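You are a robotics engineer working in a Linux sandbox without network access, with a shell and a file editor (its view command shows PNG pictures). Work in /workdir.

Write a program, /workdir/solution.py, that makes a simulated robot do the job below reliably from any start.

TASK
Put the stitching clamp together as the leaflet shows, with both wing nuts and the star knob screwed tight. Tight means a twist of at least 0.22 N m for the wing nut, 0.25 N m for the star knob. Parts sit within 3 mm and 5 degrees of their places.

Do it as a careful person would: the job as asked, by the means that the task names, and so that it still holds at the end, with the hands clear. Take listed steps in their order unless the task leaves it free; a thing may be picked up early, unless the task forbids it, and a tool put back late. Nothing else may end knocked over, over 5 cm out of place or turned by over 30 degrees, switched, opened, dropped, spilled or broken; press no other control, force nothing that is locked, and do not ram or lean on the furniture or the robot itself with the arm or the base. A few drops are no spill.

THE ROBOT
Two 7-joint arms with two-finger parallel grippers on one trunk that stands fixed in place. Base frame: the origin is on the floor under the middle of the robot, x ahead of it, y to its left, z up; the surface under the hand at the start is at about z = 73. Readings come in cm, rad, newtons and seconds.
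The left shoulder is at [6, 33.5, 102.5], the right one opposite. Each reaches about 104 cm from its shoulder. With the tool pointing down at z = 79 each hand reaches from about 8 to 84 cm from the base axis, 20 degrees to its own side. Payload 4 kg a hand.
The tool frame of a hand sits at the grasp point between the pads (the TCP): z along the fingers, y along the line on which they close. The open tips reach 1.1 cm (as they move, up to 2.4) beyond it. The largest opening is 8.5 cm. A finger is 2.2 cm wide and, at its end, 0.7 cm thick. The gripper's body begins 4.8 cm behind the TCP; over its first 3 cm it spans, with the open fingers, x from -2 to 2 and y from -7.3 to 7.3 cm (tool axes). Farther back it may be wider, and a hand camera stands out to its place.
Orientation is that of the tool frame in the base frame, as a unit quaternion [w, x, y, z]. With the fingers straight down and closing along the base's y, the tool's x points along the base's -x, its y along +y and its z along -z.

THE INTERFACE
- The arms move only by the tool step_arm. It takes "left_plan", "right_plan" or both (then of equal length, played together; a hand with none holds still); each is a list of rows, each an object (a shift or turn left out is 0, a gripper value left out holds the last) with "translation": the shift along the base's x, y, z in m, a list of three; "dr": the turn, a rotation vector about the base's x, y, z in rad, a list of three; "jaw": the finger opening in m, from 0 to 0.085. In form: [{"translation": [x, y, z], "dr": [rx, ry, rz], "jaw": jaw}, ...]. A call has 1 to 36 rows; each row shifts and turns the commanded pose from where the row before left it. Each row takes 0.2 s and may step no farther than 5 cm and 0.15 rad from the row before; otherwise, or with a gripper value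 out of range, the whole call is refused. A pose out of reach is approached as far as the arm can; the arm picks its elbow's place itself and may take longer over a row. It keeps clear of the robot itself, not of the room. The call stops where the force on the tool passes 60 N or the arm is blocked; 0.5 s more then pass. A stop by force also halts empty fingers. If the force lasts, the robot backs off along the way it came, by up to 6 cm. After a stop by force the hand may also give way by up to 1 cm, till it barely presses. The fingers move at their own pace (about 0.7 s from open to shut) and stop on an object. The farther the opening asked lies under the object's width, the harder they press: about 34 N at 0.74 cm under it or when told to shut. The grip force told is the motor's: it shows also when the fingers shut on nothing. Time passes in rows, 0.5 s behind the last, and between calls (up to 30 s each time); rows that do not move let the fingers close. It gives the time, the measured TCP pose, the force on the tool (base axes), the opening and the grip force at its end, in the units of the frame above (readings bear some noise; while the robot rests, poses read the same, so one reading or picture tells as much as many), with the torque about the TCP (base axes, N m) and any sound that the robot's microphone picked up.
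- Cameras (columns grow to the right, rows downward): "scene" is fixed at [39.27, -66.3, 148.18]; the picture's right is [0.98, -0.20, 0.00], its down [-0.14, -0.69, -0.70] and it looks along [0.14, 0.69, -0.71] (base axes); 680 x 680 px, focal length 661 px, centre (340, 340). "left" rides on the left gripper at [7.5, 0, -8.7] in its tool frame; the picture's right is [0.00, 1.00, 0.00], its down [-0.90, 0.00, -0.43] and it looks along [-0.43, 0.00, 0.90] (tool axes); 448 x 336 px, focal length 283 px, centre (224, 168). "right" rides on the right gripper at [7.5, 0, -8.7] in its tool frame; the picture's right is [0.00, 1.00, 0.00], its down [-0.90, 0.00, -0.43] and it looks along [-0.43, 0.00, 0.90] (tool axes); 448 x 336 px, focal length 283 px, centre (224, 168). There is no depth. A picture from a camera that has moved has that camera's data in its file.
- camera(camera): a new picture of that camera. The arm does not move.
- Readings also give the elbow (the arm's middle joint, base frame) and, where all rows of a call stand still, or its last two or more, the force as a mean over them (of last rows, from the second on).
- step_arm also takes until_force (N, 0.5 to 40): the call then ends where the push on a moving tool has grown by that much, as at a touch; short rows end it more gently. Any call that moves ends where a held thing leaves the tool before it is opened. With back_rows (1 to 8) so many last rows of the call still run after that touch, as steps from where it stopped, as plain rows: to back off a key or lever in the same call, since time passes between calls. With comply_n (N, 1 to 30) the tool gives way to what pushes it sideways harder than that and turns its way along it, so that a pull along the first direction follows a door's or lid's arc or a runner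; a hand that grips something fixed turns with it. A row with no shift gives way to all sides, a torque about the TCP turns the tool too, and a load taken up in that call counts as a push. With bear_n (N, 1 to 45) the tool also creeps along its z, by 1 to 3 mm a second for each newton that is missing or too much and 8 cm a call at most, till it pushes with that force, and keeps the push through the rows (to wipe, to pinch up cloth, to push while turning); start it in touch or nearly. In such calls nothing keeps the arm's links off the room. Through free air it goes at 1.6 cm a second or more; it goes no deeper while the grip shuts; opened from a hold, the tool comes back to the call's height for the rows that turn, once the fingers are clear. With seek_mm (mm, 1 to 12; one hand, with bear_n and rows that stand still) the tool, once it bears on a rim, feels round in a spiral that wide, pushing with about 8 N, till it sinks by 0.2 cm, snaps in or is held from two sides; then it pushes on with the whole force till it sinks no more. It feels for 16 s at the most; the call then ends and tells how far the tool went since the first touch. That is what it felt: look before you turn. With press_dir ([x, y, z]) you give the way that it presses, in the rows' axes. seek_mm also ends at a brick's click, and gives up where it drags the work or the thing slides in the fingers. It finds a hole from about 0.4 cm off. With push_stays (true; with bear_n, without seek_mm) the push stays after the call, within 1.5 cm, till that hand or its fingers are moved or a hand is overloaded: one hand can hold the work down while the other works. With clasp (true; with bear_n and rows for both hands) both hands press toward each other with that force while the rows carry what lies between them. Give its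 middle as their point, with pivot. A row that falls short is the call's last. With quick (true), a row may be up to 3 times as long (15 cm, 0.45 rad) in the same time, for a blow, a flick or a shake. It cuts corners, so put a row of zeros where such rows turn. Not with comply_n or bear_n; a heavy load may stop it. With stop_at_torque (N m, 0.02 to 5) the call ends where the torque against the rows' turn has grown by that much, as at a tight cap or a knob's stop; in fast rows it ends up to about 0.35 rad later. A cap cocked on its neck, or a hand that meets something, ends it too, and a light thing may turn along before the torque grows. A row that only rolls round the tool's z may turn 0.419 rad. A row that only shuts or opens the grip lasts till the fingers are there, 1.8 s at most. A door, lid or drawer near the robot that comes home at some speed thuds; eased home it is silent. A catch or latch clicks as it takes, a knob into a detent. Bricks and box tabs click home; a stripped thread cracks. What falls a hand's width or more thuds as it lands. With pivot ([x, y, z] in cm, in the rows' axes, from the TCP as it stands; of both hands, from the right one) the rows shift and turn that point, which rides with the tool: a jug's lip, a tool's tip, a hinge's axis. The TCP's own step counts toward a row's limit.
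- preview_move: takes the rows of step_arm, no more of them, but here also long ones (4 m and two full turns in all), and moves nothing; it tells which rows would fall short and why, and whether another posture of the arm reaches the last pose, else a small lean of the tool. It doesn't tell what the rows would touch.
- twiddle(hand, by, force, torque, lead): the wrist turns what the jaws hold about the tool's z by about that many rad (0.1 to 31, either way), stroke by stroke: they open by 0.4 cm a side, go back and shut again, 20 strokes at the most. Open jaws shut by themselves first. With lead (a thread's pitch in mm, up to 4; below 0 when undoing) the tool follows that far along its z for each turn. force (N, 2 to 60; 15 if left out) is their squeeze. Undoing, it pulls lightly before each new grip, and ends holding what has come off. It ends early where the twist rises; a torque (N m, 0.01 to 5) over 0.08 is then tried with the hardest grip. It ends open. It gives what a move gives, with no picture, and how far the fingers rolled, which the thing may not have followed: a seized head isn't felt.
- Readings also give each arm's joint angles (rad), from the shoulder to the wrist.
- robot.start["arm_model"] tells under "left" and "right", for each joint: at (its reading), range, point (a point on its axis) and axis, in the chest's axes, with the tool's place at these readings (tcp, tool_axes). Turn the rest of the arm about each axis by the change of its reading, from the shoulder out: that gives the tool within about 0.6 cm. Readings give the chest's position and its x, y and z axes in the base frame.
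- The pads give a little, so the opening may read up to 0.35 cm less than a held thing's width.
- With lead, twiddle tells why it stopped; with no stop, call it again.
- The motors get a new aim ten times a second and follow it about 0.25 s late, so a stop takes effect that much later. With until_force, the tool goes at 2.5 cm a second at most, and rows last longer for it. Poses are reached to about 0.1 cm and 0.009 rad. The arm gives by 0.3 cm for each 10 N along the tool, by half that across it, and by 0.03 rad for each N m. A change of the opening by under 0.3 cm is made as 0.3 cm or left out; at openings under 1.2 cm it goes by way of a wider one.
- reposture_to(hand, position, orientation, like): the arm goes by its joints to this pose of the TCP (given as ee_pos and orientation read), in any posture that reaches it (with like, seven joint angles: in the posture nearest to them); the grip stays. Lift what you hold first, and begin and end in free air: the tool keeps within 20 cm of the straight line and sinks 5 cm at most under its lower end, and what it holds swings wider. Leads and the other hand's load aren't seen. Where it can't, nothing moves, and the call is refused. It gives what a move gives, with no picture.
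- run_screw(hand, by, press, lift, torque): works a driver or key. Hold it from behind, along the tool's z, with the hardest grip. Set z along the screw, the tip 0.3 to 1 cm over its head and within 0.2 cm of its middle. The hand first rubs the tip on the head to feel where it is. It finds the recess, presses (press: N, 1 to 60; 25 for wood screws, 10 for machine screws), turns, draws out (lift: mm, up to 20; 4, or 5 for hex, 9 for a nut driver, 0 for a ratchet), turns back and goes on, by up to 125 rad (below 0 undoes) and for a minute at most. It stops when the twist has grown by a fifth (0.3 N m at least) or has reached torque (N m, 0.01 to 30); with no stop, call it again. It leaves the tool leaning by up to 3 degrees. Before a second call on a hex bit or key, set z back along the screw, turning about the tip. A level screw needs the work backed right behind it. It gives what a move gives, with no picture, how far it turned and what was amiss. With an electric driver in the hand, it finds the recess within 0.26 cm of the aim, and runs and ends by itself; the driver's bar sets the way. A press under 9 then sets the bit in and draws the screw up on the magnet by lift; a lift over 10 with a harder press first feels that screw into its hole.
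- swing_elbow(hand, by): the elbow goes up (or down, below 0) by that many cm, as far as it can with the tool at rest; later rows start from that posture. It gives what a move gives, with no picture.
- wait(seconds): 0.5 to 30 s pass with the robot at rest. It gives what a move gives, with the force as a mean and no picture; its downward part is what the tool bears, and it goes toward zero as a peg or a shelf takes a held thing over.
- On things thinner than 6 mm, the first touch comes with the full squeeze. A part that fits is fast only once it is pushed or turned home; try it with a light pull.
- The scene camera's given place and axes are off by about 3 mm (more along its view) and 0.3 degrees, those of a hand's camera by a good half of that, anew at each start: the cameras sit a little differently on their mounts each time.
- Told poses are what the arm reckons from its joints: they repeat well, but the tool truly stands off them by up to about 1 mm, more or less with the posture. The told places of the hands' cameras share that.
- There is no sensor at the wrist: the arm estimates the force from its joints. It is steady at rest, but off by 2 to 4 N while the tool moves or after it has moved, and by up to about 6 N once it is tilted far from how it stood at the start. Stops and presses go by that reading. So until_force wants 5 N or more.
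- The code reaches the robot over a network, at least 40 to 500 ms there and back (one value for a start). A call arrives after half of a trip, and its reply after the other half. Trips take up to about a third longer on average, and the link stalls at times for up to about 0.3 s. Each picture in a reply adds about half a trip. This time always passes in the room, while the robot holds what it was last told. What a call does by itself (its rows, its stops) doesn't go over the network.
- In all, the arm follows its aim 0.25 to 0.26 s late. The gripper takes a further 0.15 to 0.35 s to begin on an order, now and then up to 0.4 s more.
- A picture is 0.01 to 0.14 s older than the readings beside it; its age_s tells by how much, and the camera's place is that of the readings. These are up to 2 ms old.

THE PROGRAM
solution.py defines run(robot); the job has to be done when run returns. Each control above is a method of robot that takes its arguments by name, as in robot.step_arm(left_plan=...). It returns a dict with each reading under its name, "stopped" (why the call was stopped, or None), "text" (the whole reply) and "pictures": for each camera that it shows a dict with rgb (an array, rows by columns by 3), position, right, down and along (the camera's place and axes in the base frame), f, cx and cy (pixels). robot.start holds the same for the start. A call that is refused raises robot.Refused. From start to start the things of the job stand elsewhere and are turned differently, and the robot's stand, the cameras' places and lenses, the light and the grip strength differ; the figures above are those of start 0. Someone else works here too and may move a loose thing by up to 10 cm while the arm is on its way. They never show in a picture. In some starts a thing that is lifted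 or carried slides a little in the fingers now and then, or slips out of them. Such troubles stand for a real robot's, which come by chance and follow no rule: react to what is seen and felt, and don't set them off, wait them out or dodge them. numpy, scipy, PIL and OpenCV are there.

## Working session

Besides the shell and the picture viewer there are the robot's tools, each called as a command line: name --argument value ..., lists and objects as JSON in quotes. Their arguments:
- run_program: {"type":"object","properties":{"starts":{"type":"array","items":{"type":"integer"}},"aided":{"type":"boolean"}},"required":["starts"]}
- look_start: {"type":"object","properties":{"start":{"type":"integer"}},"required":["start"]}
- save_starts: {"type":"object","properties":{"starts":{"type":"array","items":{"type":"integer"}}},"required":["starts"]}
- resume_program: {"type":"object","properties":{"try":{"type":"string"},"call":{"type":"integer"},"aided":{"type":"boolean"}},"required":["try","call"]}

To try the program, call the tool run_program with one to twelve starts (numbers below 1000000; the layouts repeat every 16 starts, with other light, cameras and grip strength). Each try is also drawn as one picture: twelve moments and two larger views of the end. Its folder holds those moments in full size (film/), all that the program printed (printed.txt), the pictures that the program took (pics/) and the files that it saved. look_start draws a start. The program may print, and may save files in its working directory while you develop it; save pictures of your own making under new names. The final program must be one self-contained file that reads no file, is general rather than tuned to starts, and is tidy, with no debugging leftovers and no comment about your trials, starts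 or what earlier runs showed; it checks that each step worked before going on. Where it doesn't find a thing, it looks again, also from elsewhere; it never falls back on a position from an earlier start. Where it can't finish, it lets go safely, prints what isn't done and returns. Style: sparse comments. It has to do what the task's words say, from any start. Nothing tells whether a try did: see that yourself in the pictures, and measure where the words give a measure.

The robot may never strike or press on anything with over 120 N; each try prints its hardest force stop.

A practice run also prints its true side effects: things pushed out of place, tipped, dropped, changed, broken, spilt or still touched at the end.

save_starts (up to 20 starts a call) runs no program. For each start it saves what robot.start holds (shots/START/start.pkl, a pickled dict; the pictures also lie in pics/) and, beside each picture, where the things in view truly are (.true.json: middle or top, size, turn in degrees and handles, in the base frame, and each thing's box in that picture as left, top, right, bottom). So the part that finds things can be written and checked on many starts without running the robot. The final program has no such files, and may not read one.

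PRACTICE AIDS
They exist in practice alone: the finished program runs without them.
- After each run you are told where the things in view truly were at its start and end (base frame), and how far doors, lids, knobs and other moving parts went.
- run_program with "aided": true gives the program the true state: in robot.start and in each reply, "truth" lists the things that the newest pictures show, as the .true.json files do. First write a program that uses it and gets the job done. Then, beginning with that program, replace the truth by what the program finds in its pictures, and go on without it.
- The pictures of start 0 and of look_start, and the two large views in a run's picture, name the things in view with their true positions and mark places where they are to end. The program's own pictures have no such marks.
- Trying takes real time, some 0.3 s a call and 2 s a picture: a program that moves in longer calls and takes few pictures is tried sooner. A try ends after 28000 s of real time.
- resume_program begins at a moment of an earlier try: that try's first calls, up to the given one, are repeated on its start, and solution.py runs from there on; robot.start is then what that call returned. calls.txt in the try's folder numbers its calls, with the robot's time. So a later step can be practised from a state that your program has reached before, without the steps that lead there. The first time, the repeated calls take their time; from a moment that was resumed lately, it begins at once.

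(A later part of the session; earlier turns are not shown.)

```bash
cd /workdir/dev; cat src/a_geom.py src/b_shape.py src/c_parts.py
```

```text
"""Assembles the stitching clamp. Lengths are in cm, angles in rad, poses are 4 x 4 matrices."""
import contextlib
import functools
import itertools
import math
from collections import namedtuple
from dataclasses import dataclass, replace

import cv2
import numpy as np
from scipy.spatial import ConvexHull
from scipy.spatial.transform import Rotation

X, Y, Z = np.eye(3)
DOWN = np.diag([-1.0, 1.0, -1.0])
PI, NEVER = math.pi, math.inf


class Trouble(Exception):
    """A step didn't go as it should."""


# ---------------------------------------------------------------- poses

def turn(vector):
    return cv2.Rodrigues(np.asarray(vector, float))[0]


def turn_of(R):
    return Rotation.from_matrix(R).as_rotvec()


def pose(p=(0, 0, 0), R=np.eye(3)):
    T = np.eye(4)
    T[:3, :3], T[:3, 3] = R, p
    return T


def flat_pose(x, y, z, yaw):
    return pose((x, y, z), turn(Z * yaw))


def inverse(T):
    return pose(-T[:3, :3].T @ T[:3, 3], T[:3, :3].T)


def carry(T, points):
    return np.asarray(points, float) @ T[:3, :3].T + T[:3, 3]


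def shifted(T, by):
    return pose(T[:3, 3] + by, T[:3, :3])


def raised_to(T, z):
    return shifted(T, Z * max(z - T[2, 3], 0))


def turned(T, about, by):
    R = turn(by)
    return pose(about + R @ (T[:3, 3] - about), R @ T[:3, :3])


def yaw_of(T):
    return math.atan2(T[1, 0], T[0, 0])


def tilt_of(T):
    return math.acos(np.clip(T[2, 2], -1, 1))


def wrapped(angle, period=2 * PI):
    return (angle + period / 2) % period - period / 2


def unit(v):
    return v / (np.linalg.norm(v, axis=-1, keepdims=True) + 1e-12)


def norm(v):
    return float(np.linalg.norm(v))


# ---------------------------------------------------------------- shapes

def circle(r, n=24, x=0.0, y=0.0):
    a = np.arange(n) * 2 * PI / n
    return np.stack([x + r * np.cos(a), y + r * np.sin(a)], 1)


def rounded(length, width, r):
    a = np.linspace(0, PI / 2, 5)
    corner = np.stack([length / 2 - r + r * np.cos(a), width / 2 - r + r * np.sin(a)], 1)
    return np.vstack([corner, corner[::-1] * [-1, 1], -corner, corner[::-1] * [1, -1]])


def at_height(outline, z):
    return np.column_stack([outline, np.full(len(outline), z)])


def box_corners(x0, x1, y0, y1, z0, z1):
    return np.array(list(itertools.product((x0, x1), (y0, y1), (z0, z1))), float)


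def half_spaces(points):
    return np.unique(ConvexHull(points).equations.round(5), axis=0)


def hidden_by(solids, points, eye, shrink=0.04):
    """Which points have a convex solid between them and the eye."""
    hidden = np.zeros(len(points), bool)
    for planes in solids:
        here = points @ planes[:, :3].T + planes[:, 3] + shrink
        there = planes[:, :3] @ eye + planes[:, 3] + shrink
        t = here / (here - there + 1e-12)
        enter = np.where(here > 0, np.where(there < 0, t, 2), 0).max(1)
        leave = np.where((here <= 0) & (there > 0), t, 1).min(1)
        hidden |= enter < leave
    return hidden


class Shape:
    """Convex pieces, and samples along the edges, each with its tangent and the normals of its two faces."""

    def __init__(self, step, creases=1.0):
        self.step, self.creases, self.rows, self.pieces = step, creases, [], []

    def edge(self, a, b, n1, n2, weight=1.0, crease=None):
        length = norm(b - a)
        n = max(1, round(length / self.step))
        sharp = n1 @ n2 < 0.7 if crease is None else crease
        for t in (np.arange(n) + 0.5) / n:
            self.rows.append([*(a + t * (b - a)), *unit(b - a), *n1, *n2, sharp, weight * length / n / self.step])

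    def loft(self, low, high, rims=(1.0, 1.0), sides=1.0, solid=True):
        axis = unit(high.mean(0) - low.mean(0))
        low2, high2 = np.roll(low, -1, 0), np.roll(high, -1, 0)
        if np.cross(low - low.mean(0), low2 - low.mean(0)).sum(0) @ axis < 0:
            return self.loft(low[::-1], high[::-1], rims, sides, solid)
        normals = unit(np.cross(low2 - low, high - low))
        for i, n in enumerate(normals):
            for a, b, other, weight in ((low[i], high[i], normals[i - 1], sides), (low[i], low2[i], -axis, rims[0]),
                                        (high[i], high2[i], axis, rims[1])):
                if weight:
                    self.edge(a, b, n, other, weight)
        return self.blocks(np.vstack([low, high])) if solid else self

    def prism(self, outline, z0, z1, **how):
        return self.loft(at_height(outline, z0), at_height(outline, z1), **how)

    def slab(self, profile, thickness, **how):
        faces = [np.insert(np.array(profile, float), 1, y, axis=1) for y in (-thickness / 2, thickness / 2)]
        return self.loft(*faces, **how)

    def ring(self, outline, z, facing=1, weight=1.0):
        points = at_height(outline, z)
        for a, b in zip(points, np.roll(points, -1, 0)):
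            self.edge(a, b, Z * facing, Z * facing, weight, crease=True)
        return self

    def blocks(self, *corner_sets):
        self.pieces += [np.array(corners, float) for corners in corner_sets]
        return self

    def add(self, other, T, weight=1.0):
        rows = np.array(other.rows, float)
        rows[:, :12] = (rows[:, :12].reshape(-1, 3) @ T[:3, :3].T).reshape(-1, 12)
        rows[:, :3] += T[:3, 3]
        rows[:, 13] *= weight
        self.rows += rows.tolist()
        return self.blocks(*other.at(T))

    def at(self, T):
        return [carry(T, corners) for corners in self.pieces]

    def done(self):
        rows = np.array(self.rows, float)
        self.points, self.tangents, self.n1, self.n2 = (rows[:, i:i + 3] for i in (0, 3, 6, 9))
        self.sharp, self.weights = rows[:, 12] > 0, rows[:, 13]
        self.solids = [half_spaces(corners) for corners in self.pieces]
        corners = np.vstack(self.pieces)
        self.hull = corners[ConvexHull(corners).vertices]
        self.middle = (corners.min(0) + corners.max(0)) / 2
        return self

    def visible(self, eye):
        ray = eye - self.points
        front1, front2 = (ray * self.n1).sum(1) > 0, (ray * self.n2).sum(1) > 0
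        index = np.flatnonzero(np.where(self.sharp, front1 | front2, front1 != front2))
        index = index[~hidden_by(self.solids, self.points[index], eye)]
        return index, self.weights[index] * np.where((front1 & front2)[index], self.creases, 1)


# ---------------------------------------------------------------- the parts, each with z up from the face it rests on

BOLTS, BOLT_TOP, THREAD_PITCH = (-10.75, -4.25, 4.75), 8.17, 0.125
PINS_X, PINS_TOP = 15.0, 3.35
BOARD_THICKNESS = 1.5
BOARD_TOP = 73.0 + BOARD_THICKNESS


def across(profile, half_width):
    return [(x, y, z) for x, z in profile for y in (-half_width, half_width)]


def bolted_jaw():
    s = Shape(0.4)
    tip = [(10.25, 1.76), (12.25, 0), (17.25, 2.0), (17.25, 2.98), (12.75, 2.98)]
    s.slab([(-17.25, 0), *tip[1:], tip[0], (-17.25, 1.76)], 5.0, solid=False)
    s.blocks(box_corners(-17.25, 12.25, -2.5, 2.5, 0, 1.76), across(tip, 2.5))
    s.step = 0.15
    for x in BOLTS:
        s.prism(circle(0.395, 24, x), 5.7, BOLT_TOP - 0.12, rims=(0, 0))
        s.ring(circle(0.31, 12, x), BOLT_TOP)
    for y in (-1.3, 1.3):
        s.ring(circle(0.22, 12, PINS_X, y), PINS_TOP)
    return s.done()


def drilled_jaw():
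    s = Shape(0.4)
    tip = [(8.5, 0), (11.1, -1.22), (15.5, -1.22), (15.5, -0.2), (10.5, 1.78)]
    s.slab([(-15.5, 0), *tip, (-15.5, 1.78)], 5.0, solid=False)
    s.blocks(box_corners(-15.5, 10.5, -2.5, 2.5, 0, 1.78), across(tip, 2.5),
             box_corners(11.1, 15.4, -2.5, 2.5, -1.62, -1.22))
    s.step = 0.1
    for x in BOLTS:
        s.ring(circle(0.44, 16, x - 1.75), 1.78)
    return s.done()


def plate(length, width, thickness, corner, hole, hole_x):
    s = Shape(0.25).prism(rounded(length, width, corner), 0, thickness, rims=(0.5, 1))
    s.step = 0.1
    for x in (-hole_x, hole_x):
        s.ring(circle(hole, 16, x), thickness).ring(circle(hole, 16, x), 0, -1)
    return s.done()


def washer():
    s = Shape(0.15).prism(circle(1.195, 36), 0, 0.2, rims=(0.3, 1))
    return s.ring(circle(0.445, 16), 0.2).ring(circle(0.445, 16), 0, -1).done()


def wing_nut():
    s = Shape(0.12).prism(circle(0.77), 0, 1.0, rims=(0.3, 1), sides=0.4)
    s.ring(circle(0.43, 16), 1.0).ring(circle(0.43, 16), 0, -1)
    wing = np.array([(0.7, 0.27), (1.83, 0.97), (1.88, 1.4), (1.86, 1.78), (1.62, 2.0), (1.08, 2.0), (0.68, 1.0)])
    for side in (-1, 1):
        s.slab(wing * [side, 1], 0.31, rims=(0.7, 0.7), sides=0.7)
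    return s.done()


def star_knob():
    star = circle(1, 60) * (1.9 + 0.3 * np.cos(np.arange(60) * PI / 5))[:, None]
    s = Shape(0.15, creases=0.4).prism(star, 1.35, 2.38, solid=False)
    lobes = np.array([(2.2, 0), (2.0, 0.42), (1.35, 0.75), (-1.35, 0.75), (-2.0, 0.42)])
    lobes = np.vstack([at_height(np.vstack([lobes, -lobes]), z) for z in (1.35, 2.38)])
    s.blocks(*(lobes @ turn(Z * k * PI / 3) for k in range(3)))
    return s.prism(circle(0.8), 0, 1.35, rims=(0.5, 0), sides=0.5).done()


def spring():
    s = Shape(0.12).prism(circle(0.68), 0.1, 3.36, rims=(0.8, 0.8), sides=0.6)
    for z, facing in itertools.product(np.linspace(0.55, 2.85, 6), (-1, 1)):
        s.ring(circle(0.65), z, facing, 0.8)
    return s.ring(circle(0.5), 3.36, 1, 0.6).ring(circle(0.5), 0.1, -1, 0.6).blocks(at_height(circle(0.68), 0).tolist() + [Z]).done()


# the tool's yaw, the width, the fingertips' height and how much higher they may be, a cost, a shift along x,
# the turn by which the fingers square the part, the tool's pitches, and how far the width may shrink as the part turns
Grip = namedtuple("Grip", "yaw width tips spare cost along skew pitches slack",
                  defaults=(0, 0, 0, tuple(np.arange(-12, 13) / 4), 0))
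# log red/green, log green/blue and log brightness against the board's green; size and height of the top face
Face = namedtuple("Face", "colour length width height")


@dataclass(eq=False)
class Part:
    name: str
    shape: Shape
    period: float
    grips: tuple = ()
    face: Face = None
    stand: float = 0.0
    threaded: bool = False
    most_tilt: float = 180
    bears: tuple = ()


def plate_grips(tips, spare):
    return tuple(Grip(0, 5.0, tips, spare, abs(along) / 3, along) for along in (0, -3, 3))


def corner_grips(outline):
    for yaw in (k * PI / 12 for k in range(12) if k % 6):
        width = round(float(np.ptp(outline @ (-math.sin(yaw), math.cos(yaw)))), 1)
        yield Grip(yaw, width, 0, 0.15, 4, pitches=(-0.25, 0, 0.25), slack=width - np.ptp(outline, axis=0).min())


BOLTED_JAW = Part("bolted jaw", bolted_jaw(), 2 * PI, face=Face((0.46, 0.13, 0.36), 34.5, 5, 1.9), most_tilt=0)
DRILLED_JAW = Part("drilled jaw", drilled_jaw(), 2 * PI, (Grip(0, 5.0, 0.1, 0.9, along=-1),),
                   Face((0.44, 0.1, 0.5), 31, 5, 4.0), stand=0.75, most_tilt=30)
PAD = Part("jaw pad", plate(5, 4.3, 0.4, 0.48, 0.3, 1.3), PI,
           (Grip(0, 4.3, 0, 0.15), Grip(PI / 2, 5.0, 0, 0.15, 1), *corner_grips(rounded(5, 4.3, 0.48))),
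           Face((0.66, 0.05, -0.2), 5, 4.3, 1.0), stand=0.8, most_tilt=90)
SPACER = Part("spacer", plate(12.5, 5, 3, 0.35, 0.45, 3.25), PI, plate_grips(1.0, 0.9), Face((0.62, 0.05, -0.7), 12.5, 5, 2.6))
SHIM = Part("shim", plate(12.5, 5, 0.4, 0.38, 0.45, 3.25), PI, plate_grips(-0.2, 0.32), Face((0.76, 0.32, 0), 12.5, 5, 1.0),
            stand=0.8)
SPRING = Part("spring", spring(), 0, (Grip(0, 1.38, 1.4, 0.8),), most_tilt=90)
# a washer that lies flat is only held by the corners of the fingertips
WASHER = Part("washer", washer(), 0, (Grip(0, 2.35, -0.25, 0.1), *(Grip(0, 2.35, 0, 0.2, 1.5, -2.6 * p, pitches=(p,)) for p in (-0.25, 0.25))),
              stand=0.8, most_tilt=36)
NUT = Part("wing nut", wing_nut(), PI, (*(Grip(yaw, 1.52, 0.25, 0.45, 2.4 * abs(yaw), skew=yaw) for yaw in (0, 0.5, -0.5)),
                                        *(Grip(PI / 2, 3.7, 0.25, 1.0, 2 + abs(x), x) for x in (0, 0.5, -0.5)),
                                        Grip(0, 0.31, 1.05, 0.55, 5, 1.4), Grip(0, 0.31, 1.05, 0.55, 5, -1.4)), threaded=True)
KNOB = Part("star knob", star_knob(), PI / 3, (Grip(0, 4.0, 1.1, 0.6), Grip(PI / 6, 4.35, 1.1, 0.6, 1.2)), threaded=True)

# the leaflet's order; each seat is in the bolted jaw's frame
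STEPS = [(PAD, flat_pose(PINS_X, 0, 2.98, PI / 2)), (SPACER, flat_pose(-7.5, 0, 1.76, 0)), (SHIM, flat_pose(-7.5, 0, 4.76, 0)),
         (SPRING, flat_pose(BOLTS[2], 0, 1.76, 0)), (DRILLED_JAW, flat_pose(1.75, 0, 5.16, 0)),
         *((WASHER, flat_pose(x, 0, 6.94, 0)) for x in BOLTS),
         *((part, flat_pose(x, 0, 7.14, 0)) for part, x in zip((NUT, NUT, KNOB), BOLTS))]


def entry_height(part, seat):
    """How far above its seat a part first meets the pins or bolts."""
    return (PINS_TOP if part is PAD else BOLT_TOP) - seat[2, 3]


# ---------------------------------------------------------------- the gripper, in its tool frame

MOUNT = pose((7.5, 0, -8.7), turn(Y * -0.4445) @ turn(Z * PI / 2))
WIDEST = 8.5


def open_fingers():
    s = Shape(0.15)
    lines = [((-1.1, 4.27, -2.4), (-1.1, 4.27, 0.8), -Y), ((-0.8, 4.27, 1.13), (0.8, 4.27, 1.13), -Y),
             ((1.14, 4.37, 0.69), (1.14, 4.78, 0.69), X), ((1.14, 4.88, 0.55), (1.14, 4.88, -2.55), X),
             ((1.14, 4.5, -2.67), (1.14, 4.83, -2.67), X)]
    for (a, b, normal), mirror in itertools.product(lines, (np.ones(3), np.array([1, -1, 1]))):
        s.edge(a * mirror, b * mirror, normal * mirror, normal * mirror, crease=True)
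    return s.blocks(box_corners(-0.1, 0.1, -4.7, 4.7, -0.9, -0.7)).done()


OPEN_FINGERS = open_fingers()


def finger_reach(opening):
    return float(np.interp(opening, (0, 1, 2.4, 4, 5, 6, 7, 8.5), (2.45, 2.44, 2.38, 2.23, 2.08, 1.88, 1.63, 1.09)))


def gripper_boxes(opening):
    """Rows of x0, x1, y0, y1, z0, z1: the two pads first, then the rest of the fingers, the body and the cameras."""
    tip, half = finger_reach(opening), opening / 2
    finger = [(-1.1, 1.1, half, half + 0.72, tip - 3.8, tip), (-1.0, 1.0, half, half + 1.3, tip - 4.4, tip - 0.6),
              (-1.6, 1.6, half, half + 3.3, tip - 6.5, tip - 4.2), (-2.0, 2.0, half, 6.4 + 0.13 * opening, -9.6, tip - 6.2)]
    boxes = [b for x0, x1, y0, y1, z0, z1 in finger for b in ((x0, x1, y0, y1, z0, z1), (x0, x1, -y1, -y0, z0, z1))]
    return np.array(boxes + [(-2, 2, -4.2, 4.2, -10, -4.8), (-4, 4, -4, 4, -34, -9.8), (-5.7, -3, -2.5, 2.5, -12.5, -8.1),
                             (6.5, 10.1, -1.8, 1.8, -12.5, -8.1), (3, 8.2, -5, 5, -19, -12.5)])


@functools.lru_cache(None)
def gripper_cloud(opening, boxes=None):
    """Points on the gripper, each with the share of a margin that it has to keep above things."""
    clouds = []
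    for box in gripper_boxes(opening)[:boxes]:
        spacing = np.clip(-box[5] / 6, 0.55, 1.6)
        grid = np.stack(np.meshgrid(*(np.linspace(a, b, 2 + int((b - a) / spacing)) for a, b in box.reshape(3, 2))), -1)
        clouds.append(grid[(np.isclose(grid, box[::2]) | np.isclose(grid, box[1::2])).any(-1)])
    cloud, tip = np.vstack(clouds), finger_reach(opening)
    return np.column_stack([cloud, np.clip((tip - cloud[:, 2] - 1) / 4, 0, 1)])
```

```bash
cd /workdir/dev; cat src/d_vision.py src/e_find.py
```

```text
# ---------------------------------------------------------------- fitting shapes to pictures

# how far a fit may shift and turn a thing along x, y and z
LEVEL, LEANING = (0.3, 0.3, 0.005, 0.002, 0.002, 0.15), (0.3, 0.3, 0.2, 0.15, 0.15, 0.15)


def told_camera(picture):
    axes = np.stack([picture["right"], picture["down"], picture["along"]], 1)
    return pose(picture["position"], Rotation.from_matrix(axes).as_matrix())


def tint_of(rgb):
    light = np.log(cv2.GaussianBlur(rgb.astype(np.float32), (0, 0), 1.0) + 1)
    return np.dstack([light[..., 0] - light[..., 1], light[..., 1] - light[..., 2], light[..., 1]])


class View:
    """A picture with its camera's pose and the solids that block part of it."""

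    def __init__(self, picture, camera, covers=()):
        self.rgb, self.f = np.ascontiguousarray(picture["rgb"][..., :3]), picture["f"]
        self.centre = np.array([picture["cx"], picture["cy"]]) - 0.5
        self.size = np.array(self.rgb.shape[1::-1])
        self.camera, self.covers, self.fingers = camera, covers, [half_spaces(c) for c in covers]
        smooth = 20 * np.sqrt(cv2.GaussianBlur(self.rgb.astype(np.float32), (0, 0), 0.7) + 20)
        self.gx, self.gy = cv2.Scharr(smooth, -1, 1, 0) / 32, cv2.Scharr(smooth, -1, 0, 1) / 32
        self.grain = float(np.median(np.linalg.norm(self.gx[::3, ::3], axis=2)))
        tint = tint_of(self.rgb)
        self.green = (tint[..., 0] < -0.13) & (tint[..., 1] > -0.04) & (tint[..., 2] > 2.7)
        self.tint = tint - (np.median(tint[self.green], 0) if self.green.sum() > 2000 else np.float32([-0.28, 0.1, 4.55]))
        self.maps = None
        self.scale = self.f / max(camera[2, 3] - BOARD_TOP, 10)

    def project(self, points):
        q = (np.asarray(points, float) - self.camera[:3, 3]) @ self.camera[:3, :3]
        return q[..., :2] / np.maximum(q[..., 2:], 1e-3) * self.f + self.centre

    def rays(self, pixels):
        q = (np.asarray(pixels, float) - self.centre) / self.f
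        return unit(np.concatenate([q, np.ones_like(q[..., :1])], -1) @ self.camera[:3, :3].T)

    def holds(self, pixels, margin=4):
        return ((pixels > margin) & (pixels < self.size - 1 - margin)).all(-1)

    def shows(self, point):
        return self.holds(self.project(point), 8) and not hidden_by(self.fingers, np.array([point]), self.camera[:3, 3])[0]

    def uncovered(self, covers=()):
        """1 where neither the fingers nor any of the given convex bodies show."""
        mask = np.ones(self.rgb.shape[:2], np.float32)
        for corners in [*self.covers, *covers]:
            outline = cv2.convexHull(np.clip(self.project(corners), -2e4, 2e4).astype(np.int32))
            cv2.fillConvexPoly(mask, outline, 0)
        return cv2.erode(mask, np.ones((5, 5)), borderValue=0)

    def clarity(self, strength):
        return np.clip((strength - 2 * self.grain) / (4 + 3 * self.grain), 0, 1)

    def edges_along(self, direction):
        """How clearly each pixel lies on an edge that runs in the given direction of the picture."""
        c, s = (float(v) for v in unit(direction[:2]))
        over, along = (np.sqrt(((self.gx * a + self.gy * b) ** 2).sum(2)) for a, b in ((-s, c), (c, s)))
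        return self.clarity(over - 0.8 * along)

    def busy(self):
        """How much edge there is round each pixel in all directions at once."""
        xx, yy, xy = ((a * b).sum(2) for a, b in ((self.gx, self.gx), (self.gy, self.gy), (self.gx, self.gy)))
        weight = self.clarity(np.sqrt(xx + yy)) / (xx + yy + 1e-6)
        xx, yy, xy = (cv2.GaussianBlur(a * weight, (0, 0), 0.8 * self.scale) for a in (xx, yy, xy))
        return xx + yy - np.sqrt((xx - yy) ** 2 + 4 * xy ** 2)

    def merits(self, shape, R, places, blockers):
        """For many places close together: by how much the shape's outline there lies on edges more than by chance."""
        if self.maps is None:
            blur = max(1.0, 0.11 * self.scale)
            maps = [cv2.GaussianBlur(self.edges_along(turn(Z * k * PI / 8)[:, 1]), (0, 0), blur) for k in range(8)]
            self.maps = np.array([m - 0.5 * cv2.GaussianBlur(m, (0, 0), 6 * blur) - 0.1 / blur for m in maps])
        mean, middle = places.mean(0), R @ shape.middle
        _, pixels, normals, weights = self.outline(shape, pose(mean, R), blockers)
        bins = np.rint(np.arctan2(normals[:, 1], normals[:, 0]) * 8 / PI).astype(int) % 8
        shifts = np.rint(self.project(places + middle) - self.project(mean + middle)).astype(int)
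        pixels, (width, height) = np.rint(pixels).astype(int), self.size
        index = (bins * height + pixels[:, 1]) * width + pixels[:, 0] + (shifts[:, 1] * width + shifts[:, 0])[:, None]
        return self.maps.take(index, mode="clip") @ weights

    def nearest_edges(self, pixels, normals, reach):
        """For each pixel: how far along its normal the likeliest edge lies, and how strong that is."""
        steps = np.arange(-reach - 0.5, reach + 0.6, 0.5)
        sideways, slope = normals[:, ::-1] * [1, -1], 0
        for k in (-1, 0, 1):
            at = (pixels[:, None] + steps[:, None] * normals[:, None] + k * sideways[:, None]).astype(np.float32)
            gx, gy = (cv2.remap(g, at, None, cv2.INTER_CUBIC) for g in (self.gx, self.gy))
            slope = slope + gx * normals[:, None, :1] + gy * normals[:, None, 1:]
        strength = np.linalg.norm(slope, axis=2) / 3
        inner = strength[:, 1:-1]
        peak = (inner >= strength[:, :-2]) & (inner > strength[:, 2:])
        merit = peak * np.sqrt(inner) * np.exp(-0.5 * (steps[1:-1] / reach) ** 2)
        i, j = np.arange(len(pixels)), merit.argmax(1) + 1
        a, b, c = strength[i, j - 1], strength[i, j], strength[i, j + 1]
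        return steps[j] + 0.25 * np.clip((a - c) / (a - 2 * b + c - 1e-9), -1, 1), b * (merit.max(1) > 0)

    def outline(self, shape, T, blockers=()):
        """The shape's edge samples that this view shows: places, pixels, pixel normals and weights."""
        eye = self.camera[:3, 3]
        index, weights = shape.visible(carry(inverse(T), eye))
        points = carry(T, shape.points[index])
        pixels = self.project(points)
        along = self.project(points + 0.01 * shape.tangents[index] @ T[:3, :3].T) - pixels
        seen = self.holds(pixels) & ~hidden_by([*self.fingers, *blockers], points, eye)
        foreshortening = np.linalg.norm(along, axis=1) * np.linalg.norm(points - eye, axis=1) / (0.01 * self.f)
        weights = weights * np.minimum(foreshortening, 1)
        return points[seen], pixels[seen], unit(along[seen])[:, ::-1] * [1, -1], weights[seen]

    def match(self, shape, T, reach, blockers=()):
        """Outline points, the pixels that a cm's shift moves each, their offsets to edges, weights and clarity."""
        points, pixels, normals, weights = self.outline(shape, T, blockers)
        if not len(points):
            return np.zeros((0, 3)), np.zeros((0, 3)), np.zeros(0), np.zeros(0), np.zeros(0)
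        offsets, strength = self.nearest_edges(pixels, normals, reach)
        depth = (points - self.camera[:3, 3]) @ self.camera[:3, 2]
        gain = np.column_stack([normals * self.f, -(normals * (pixels - self.centre)).sum(1)]) / depth[:, None]
        return points, gain @ self.camera[:3, :3].T, offsets, weights, self.clarity(strength)


def robust_step(J, offsets, weights, so_far, reach):
    """A Gauss-Newton step in units of the prior's spread."""
    step = np.zeros(J.shape[1])
    for _ in range(5):
        w = weights / (1 + ((offsets - J @ step) / (0.3 * reach)) ** 2) / (0.5 * reach) ** 2
        step = np.linalg.solve((J.T * w) @ J + np.eye(len(step)), (J.T * w) @ offsets - so_far)
    return step


def agreement(shape, T, views, blockers=()):
    """The share of the visible outline that lies on an edge, and how much of the outline is visible."""
    _, _, offsets, weights, clarity = map(np.concatenate, zip(*(v.match(shape, T, 1.5, blockers) for v in views)))
    return float((weights * clarity * np.exp(-0.5 * (offsets / 0.9) ** 2)).sum() / (weights.sum() + 3)), float(weights.sum())


def fit(shape, T, views, spread, reaches=(6, 4, 2.5, 1.5), blockers=(), axes=np.eye(3)):
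    """Moves the shape onto the pictures' edges; gives its pose and the share of its outline that then lies on edges."""
    scale = np.kron(np.eye(2), axes) * spread
    so_far = np.zeros(6)
    for reach in reaches:
        points, gain, offsets, weights, clarity = map(np.concatenate, zip(*(v.match(shape, T, reach, blockers) for v in views)))
        middle = carry(T, shape.middle)
        J = np.hstack([gain, np.cross(points - middle, gain)]) @ scale
        step = robust_step(J, offsets, weights * clarity, so_far, reach)
        so_far += step
        T = shifted(turned(T, middle, (scale @ step)[3:]), (scale @ step)[:3])
    return T, agreement(shape, T, views, blockers)[0]


def best_fit(shape, guesses, views, spread, **how):
    return max((fit(shape, T, views, spread, **how) for T in guesses), key=lambda result: result[1])


# ---------------------------------------------------------------- finding things

CELL = 0.25
BOARD = Shape(1.0).prism(rounded(69.8, 29.7, 0.1), -BOARD_THICKNESS, 0, rims=(0, 1), sides=0).done()
# what is fixed to the board, in its frame: the stands for the parts and a peg
FIXTURES = [box_corners(-11.3, -9.7, -10, -4, 0, 2.37), box_corners(4.2, 5.8, -10, -4, 0, 2.37),
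            box_corners(-28.3, -26.7, -5, 4, 0, 0.75), box_corners(-28.2, -26.8, -10.9, -8.1, 0, 0.75),
            box_corners(23, 24, 9.6, 10.6, 0, 1.2), *(box_corners(x - 0.5, x + 0.5, -10, -9, 0, 0.75) for x in (21, 26.5, 32))]
LEAFLET_WIDTH, LEAFLET_SIDE = 42.0, [(-0.9, 0), (12.4, 26.8), (14.5, 26.8), (19.5, 0)]
Sighting = namedtuple("Sighting", "T share evidence")
UNSEEN = Sighting(None, 0.0, -NEVER)


def plan_of(views, images, frame, xs, ys, z, covers=()):
    """The mean of the views' images at the given heights, the fainter the fewer views show a cell."""
    gx, gy = np.meshgrid(xs, ys)
    points = carry(frame, np.dstack([gx, gy, np.broadcast_to(z, gx.shape)]))
    total, count = np.zeros(gx.shape), np.zeros(gx.shape)
    for view, image in zip(views, images):
        pixels = view.project(points).astype(np.float32)
        seen = cv2.remap(view.uncovered(covers), pixels, None, cv2.INTER_NEAREST)
        total += seen * cv2.remap(image.astype(np.float32), pixels, None, cv2.INTER_LINEAR)
        count += seen
    return (total / (count + 0.2)).astype(np.float32)


def turned_plans(plan, xs, ys, yaws):
    """For each yaw: the plan resampled with its columns along that yaw, and the map from its cells to x, y."""
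    n = int(math.hypot(len(xs), len(ys)))
    for yaw in yaws:
        R = turn(Z * yaw)[:2, :2]
        M = np.column_stack([R, np.array([len(xs), len(ys)]) / 2 - R @ [n / 2, n / 2]])
        place = M * CELL + [[0, 0, xs[0]], [0, 0, ys[0]]]
        yield yaw, cv2.warpAffine(plan, M, (n, n), flags=cv2.INTER_LINEAR | cv2.WARP_INVERSE_MAP), place


def box_mean(plan, length, width):
    return cv2.blur(plan, (int(length / CELL) | 1, int(width / CELL) | 1))


def disc(radius):
    return cv2.getStructuringElement(cv2.MORPH_ELLIPSE, (2 * round(radius / CELL) + 1,) * 2)


def peaks(score, apart, count):
    for _ in range(count):
        _, best, _, at = cv2.minMaxLoc(score)
        cv2.circle(score, at, int(apart / CELL), 0, -1)
        yield best, at


def oblongs(plan, xs, ys, length, width, yaws, count):
    """The best places for a filled oblong with nothing round it: (score, x, y, yaw) each."""
    share, found, kept = length * width / ((length + 2) * (width + 2)), [], []
    for yaw, image, place in turned_plans(plan, xs, ys, yaws):
        inside = box_mean(image, length, width)
        score = inside - 0.7 * (box_mean(image, length + 2, width + 2) - share * inside) / (1 - share)
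        found += [(best, *(place @ [*at, 1]), yaw) for best, at in peaks(score, 4, 2 * count) if best > 0.12]
    for one in sorted(found, reverse=True):
        gaps = [math.dist(one[1:3], other[1:3]) for other in kept]
        rivals = sum(abs(math.cos(yaw) * (one[2] - y) - math.sin(yaw) * (one[1] - x)) < 3 for _, x, y, yaw in kept)
        if min(gaps, default=NEVER) > 4 and rivals < 3:
            kept.append(one)
    return kept[:count]


def find_board(views):
    """The board's pose, with x along it to the right, and the share of its outline that shows."""
    xs, ys = np.arange(10, 90, CELL), np.arange(-70, 70, CELL)
    plan = plan_of(views, [v.green for v in views], np.eye(4), xs, ys, BOARD_TOP)
    for _, x, y, yaw in oblongs(plan, xs, ys, 70, 30, np.radians(np.arange(-130, -49, 1.5)), 1):
        return fit(BOARD, flat_pose(x, y, BOARD_TOP, yaw), views, [1, 1, 0, 0, 0, 0.03], (8, 5, 3, 2, 1.5))
    return None, 0


def find_leaflet(views, board, covers):
    """The corners of the leaflet's stand, whose foot is the nearest long straight edge behind the board."""
    xs, ys = np.arange(-55, 55, CELL), np.arange(15.5, 40, CELL)
    images = [v.edges_along(v.camera[:3, :3].T @ board[:3, 0]) for v in views]
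    plan, found = plan_of(views, images, board, xs, ys, -BOARD_THICKNESS, covers), []
    for yaw, image, place in turned_plans(plan, xs, ys, np.radians(np.arange(-20, 20.1, 0.5))):
        score = box_mean(image, LEAFLET_WIDTH, CELL)
        for row in np.flatnonzero(score.max(1) > 0.17):
            found.append((score[row].max(), *(place @ [score[row].argmax(), row, 1]), yaw))
    if not found:
        return leaflet_at(board @ flat_pose(0, 17.5, -BOARD_THICKNESS, 0), 110)
    best = max(found)[0]
    nearest = min(one[2] for one in found if one[0] > 0.75 * best)
    _, x, y, yaw = max(one for one in found if one[2] < nearest + 0.6)
    return leaflet_at(board @ flat_pose(x, y, -BOARD_THICKNESS, yaw), LEAFLET_WIDTH + 3)


def leaflet_at(foot, width):
    return carry(foot, [(x, y, z) for x in (-width / 2, width / 2) for y, z in LEAFLET_SIDE])


def spots(views, frame, xs, ys, levels, covers):
    """Places where the pictures show something small and finely drawn, and others with something small and dark."""
    busy = [v.busy() for v in views]
    dark = [np.clip((-0.1 - v.tint[..., 2]) / 0.25, 0, 1) * (v.tint[..., 0] > 0.15) * (v.tint[..., 1] < 0.05) for v in views]
    fine, blots = 0, 0
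    for level in levels:
        fine = np.maximum(fine, plan_of(views, busy, frame, xs, ys, level + 0.7, covers))
        plan = plan_of(views, dark, frame, xs, ys, level + 1.9, covers)
        inner, outer = (cv2.filter2D(plan, -1, disc(r) / np.float32(disc(r).sum())) for r in (1.5, 3.5))
        blots = np.maximum(blots, 1.6 * (inner - outer))
    heights = np.broadcast_to(levels[0], fine.shape)
    return [[carry(frame, [xs[i], ys[j], heights[j, i]]) for best, (i, j) in found if best > 0.3]
            for found in (peaks(fine, 1.9, 24), peaks(blots, 3, 4))]


def turns_for(part, heading, level):
    """The turns in which the part lies on level ground, or else the ones in which it may lean."""
    if part.face and part is not PAD:
        yaws = [heading + a + b for a in np.arange(0, part.period, PI) for b in (-0.06, 0, 0.06)]
        pitches, rolls = ((0,), (0,)) if level else (np.arange(-3, 4) * 0.14, np.arange(-7, 8) * PI / 14)
        return [turn(Z * y) @ turn(Y * p) @ turn(X * r) for y in yaws for p in pitches for r in rolls
                if abs(math.degrees(r)) < part.most_tilt + 1]
    if level:
        lying = [turn(Z * a) @ turn(Y * PI / 2) for a in np.arange(0, PI, 0.13) if part is SPRING]
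        return [turn(Z * a) for a in np.arange(0, part.period + 1e-3, 0.13)] + lying
    leans = [turn(tilt * np.array([math.cos(a), math.sin(a), 0]))
             for tilt in np.radians(np.arange(18, part.most_tilt + 1, 18))
             for a in np.linspace(0, 2 * PI, 1 + int(19 * math.sin(tilt)), endpoint=False)]
    return [lean @ turn(Z * a) for lean in leans for a in np.arange(0, part.period + 1e-3, 0.35)]


def freedom(part, T):
    """How a fit may move a part from this pose."""
    level = tilt_of(T) < 0.03 or part is SPRING and abs(tilt_of(T) - PI / 2) < 0.03
    return LEVEL if level else LEANING


def sighting(part, T, views, blockers=()):
    share, length = agreement(part.shape, T, views, blockers)
    share *= min(1, 2 * length / (1 + sum(view.outline(part.shape, T)[3].sum() for view in views)))
    share -= 0.05 * (freedom(part, T) is LEANING)
    return Sighting(T, share, (share - 0.3) * length * part.shape.step / len(views))


def recognise(part, views, place, board, heading=0.0, level=True, span=1.2, blockers=()):
    """The pose near a place, resting on the board, the table or the place's height, that fits the pictures best."""
    shape, height = part.shape, place[2] - board[2, 3]
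    views = sorted((v for v in views if v.shows(place)), key=lambda v: norm(v.camera[:3, 3] - place))[:4]
    if not views:
        return UNSEEN
    outside = (np.abs(carry(inverse(board), place)[:2]) - (35, 15)).max()
    overhang = span if level else norm(np.ptp(shape.hull, axis=0)) / 2
    heights = [0] * bool(outside < span) + [-BOARD_THICKNESS] * bool(outside > -overhang) + [height] * bool(height > 1)
    if part.stand and level and outside < 0:
        heights.append(part.stand)
    steps = np.linspace(-span, span, 15)
    offsets, guesses = place - Z * height + list(itertools.product(steps, steps, heights)), []
    for R in turns_for(part, heading, level):
        places = offsets - [*(R @ shape.middle)[:2], (shape.hull @ R[2]).min()]
        merit = sum(v.merits(shape, R, places, blockers) for v in views)
        guesses.append((merit.max(), pose(places[merit.argmax()], R)))
    guesses.sort(key=lambda guess: -guess[0])
    count, spread, reaches = (3, LEVEL, (4, 2.5, 2, 1.5)) if level else (30, LEANING, (6, 5, 4, 3, 2, 1.5))
    fits = [fit(shape, T, views, spread, reaches, blockers)[0] for _, T in guesses[:count]]
    found = [sighting(part, T, views, blockers) for T in fits if math.degrees(tilt_of(T)) < part.most_tilt + 10]
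    return max(found, key=lambda s: s.evidence, default=UNSEEN)


def identify(part, views, places, board, **how):
    """The best fit at any of the places: on level ground or, if that isn't convincing, leaning."""
    def best(level):
        found = [recognise(part, views, T[:3, 3], board, yaw_of(T), level, **how) for T in places]
        return max(found, key=lambda s: s.evidence, default=UNSEEN)

    plain = best(True)
    return max(plain, best(False), key=lambda s: s.share) if plain.share < 0.68 and part.most_tilt else plain


def find_large(part, views, board, covers, above=0.0):
    """Looks for a part by its colour, then fits its shape."""
    xs, ys, plan = np.arange(-55, 55, CELL), np.arange(-19, 34, CELL), 0
    for colour, _, _, height in (part.face, *part.bears):
        images = [np.exp(-0.5 * (((v.tint - colour) / (0.1, 0.1, 0.45)) ** 2).sum(2)) for v in views]
        plan = np.maximum(plan, plan_of(views, images, board, xs, ys, above + height, covers))
    _, length, width, _ = part.face
    yaws = np.radians(np.arange(0, 180, 1.5 if length > 20 else 5))
    places = [board @ flat_pose(x, y, above, yaw) for _, x, y, yaw in oblongs(plan, xs, ys, length, width, yaws, 6 if length > 20 else 3)]
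    return identify(part, views, places, board, span=2.0)
```

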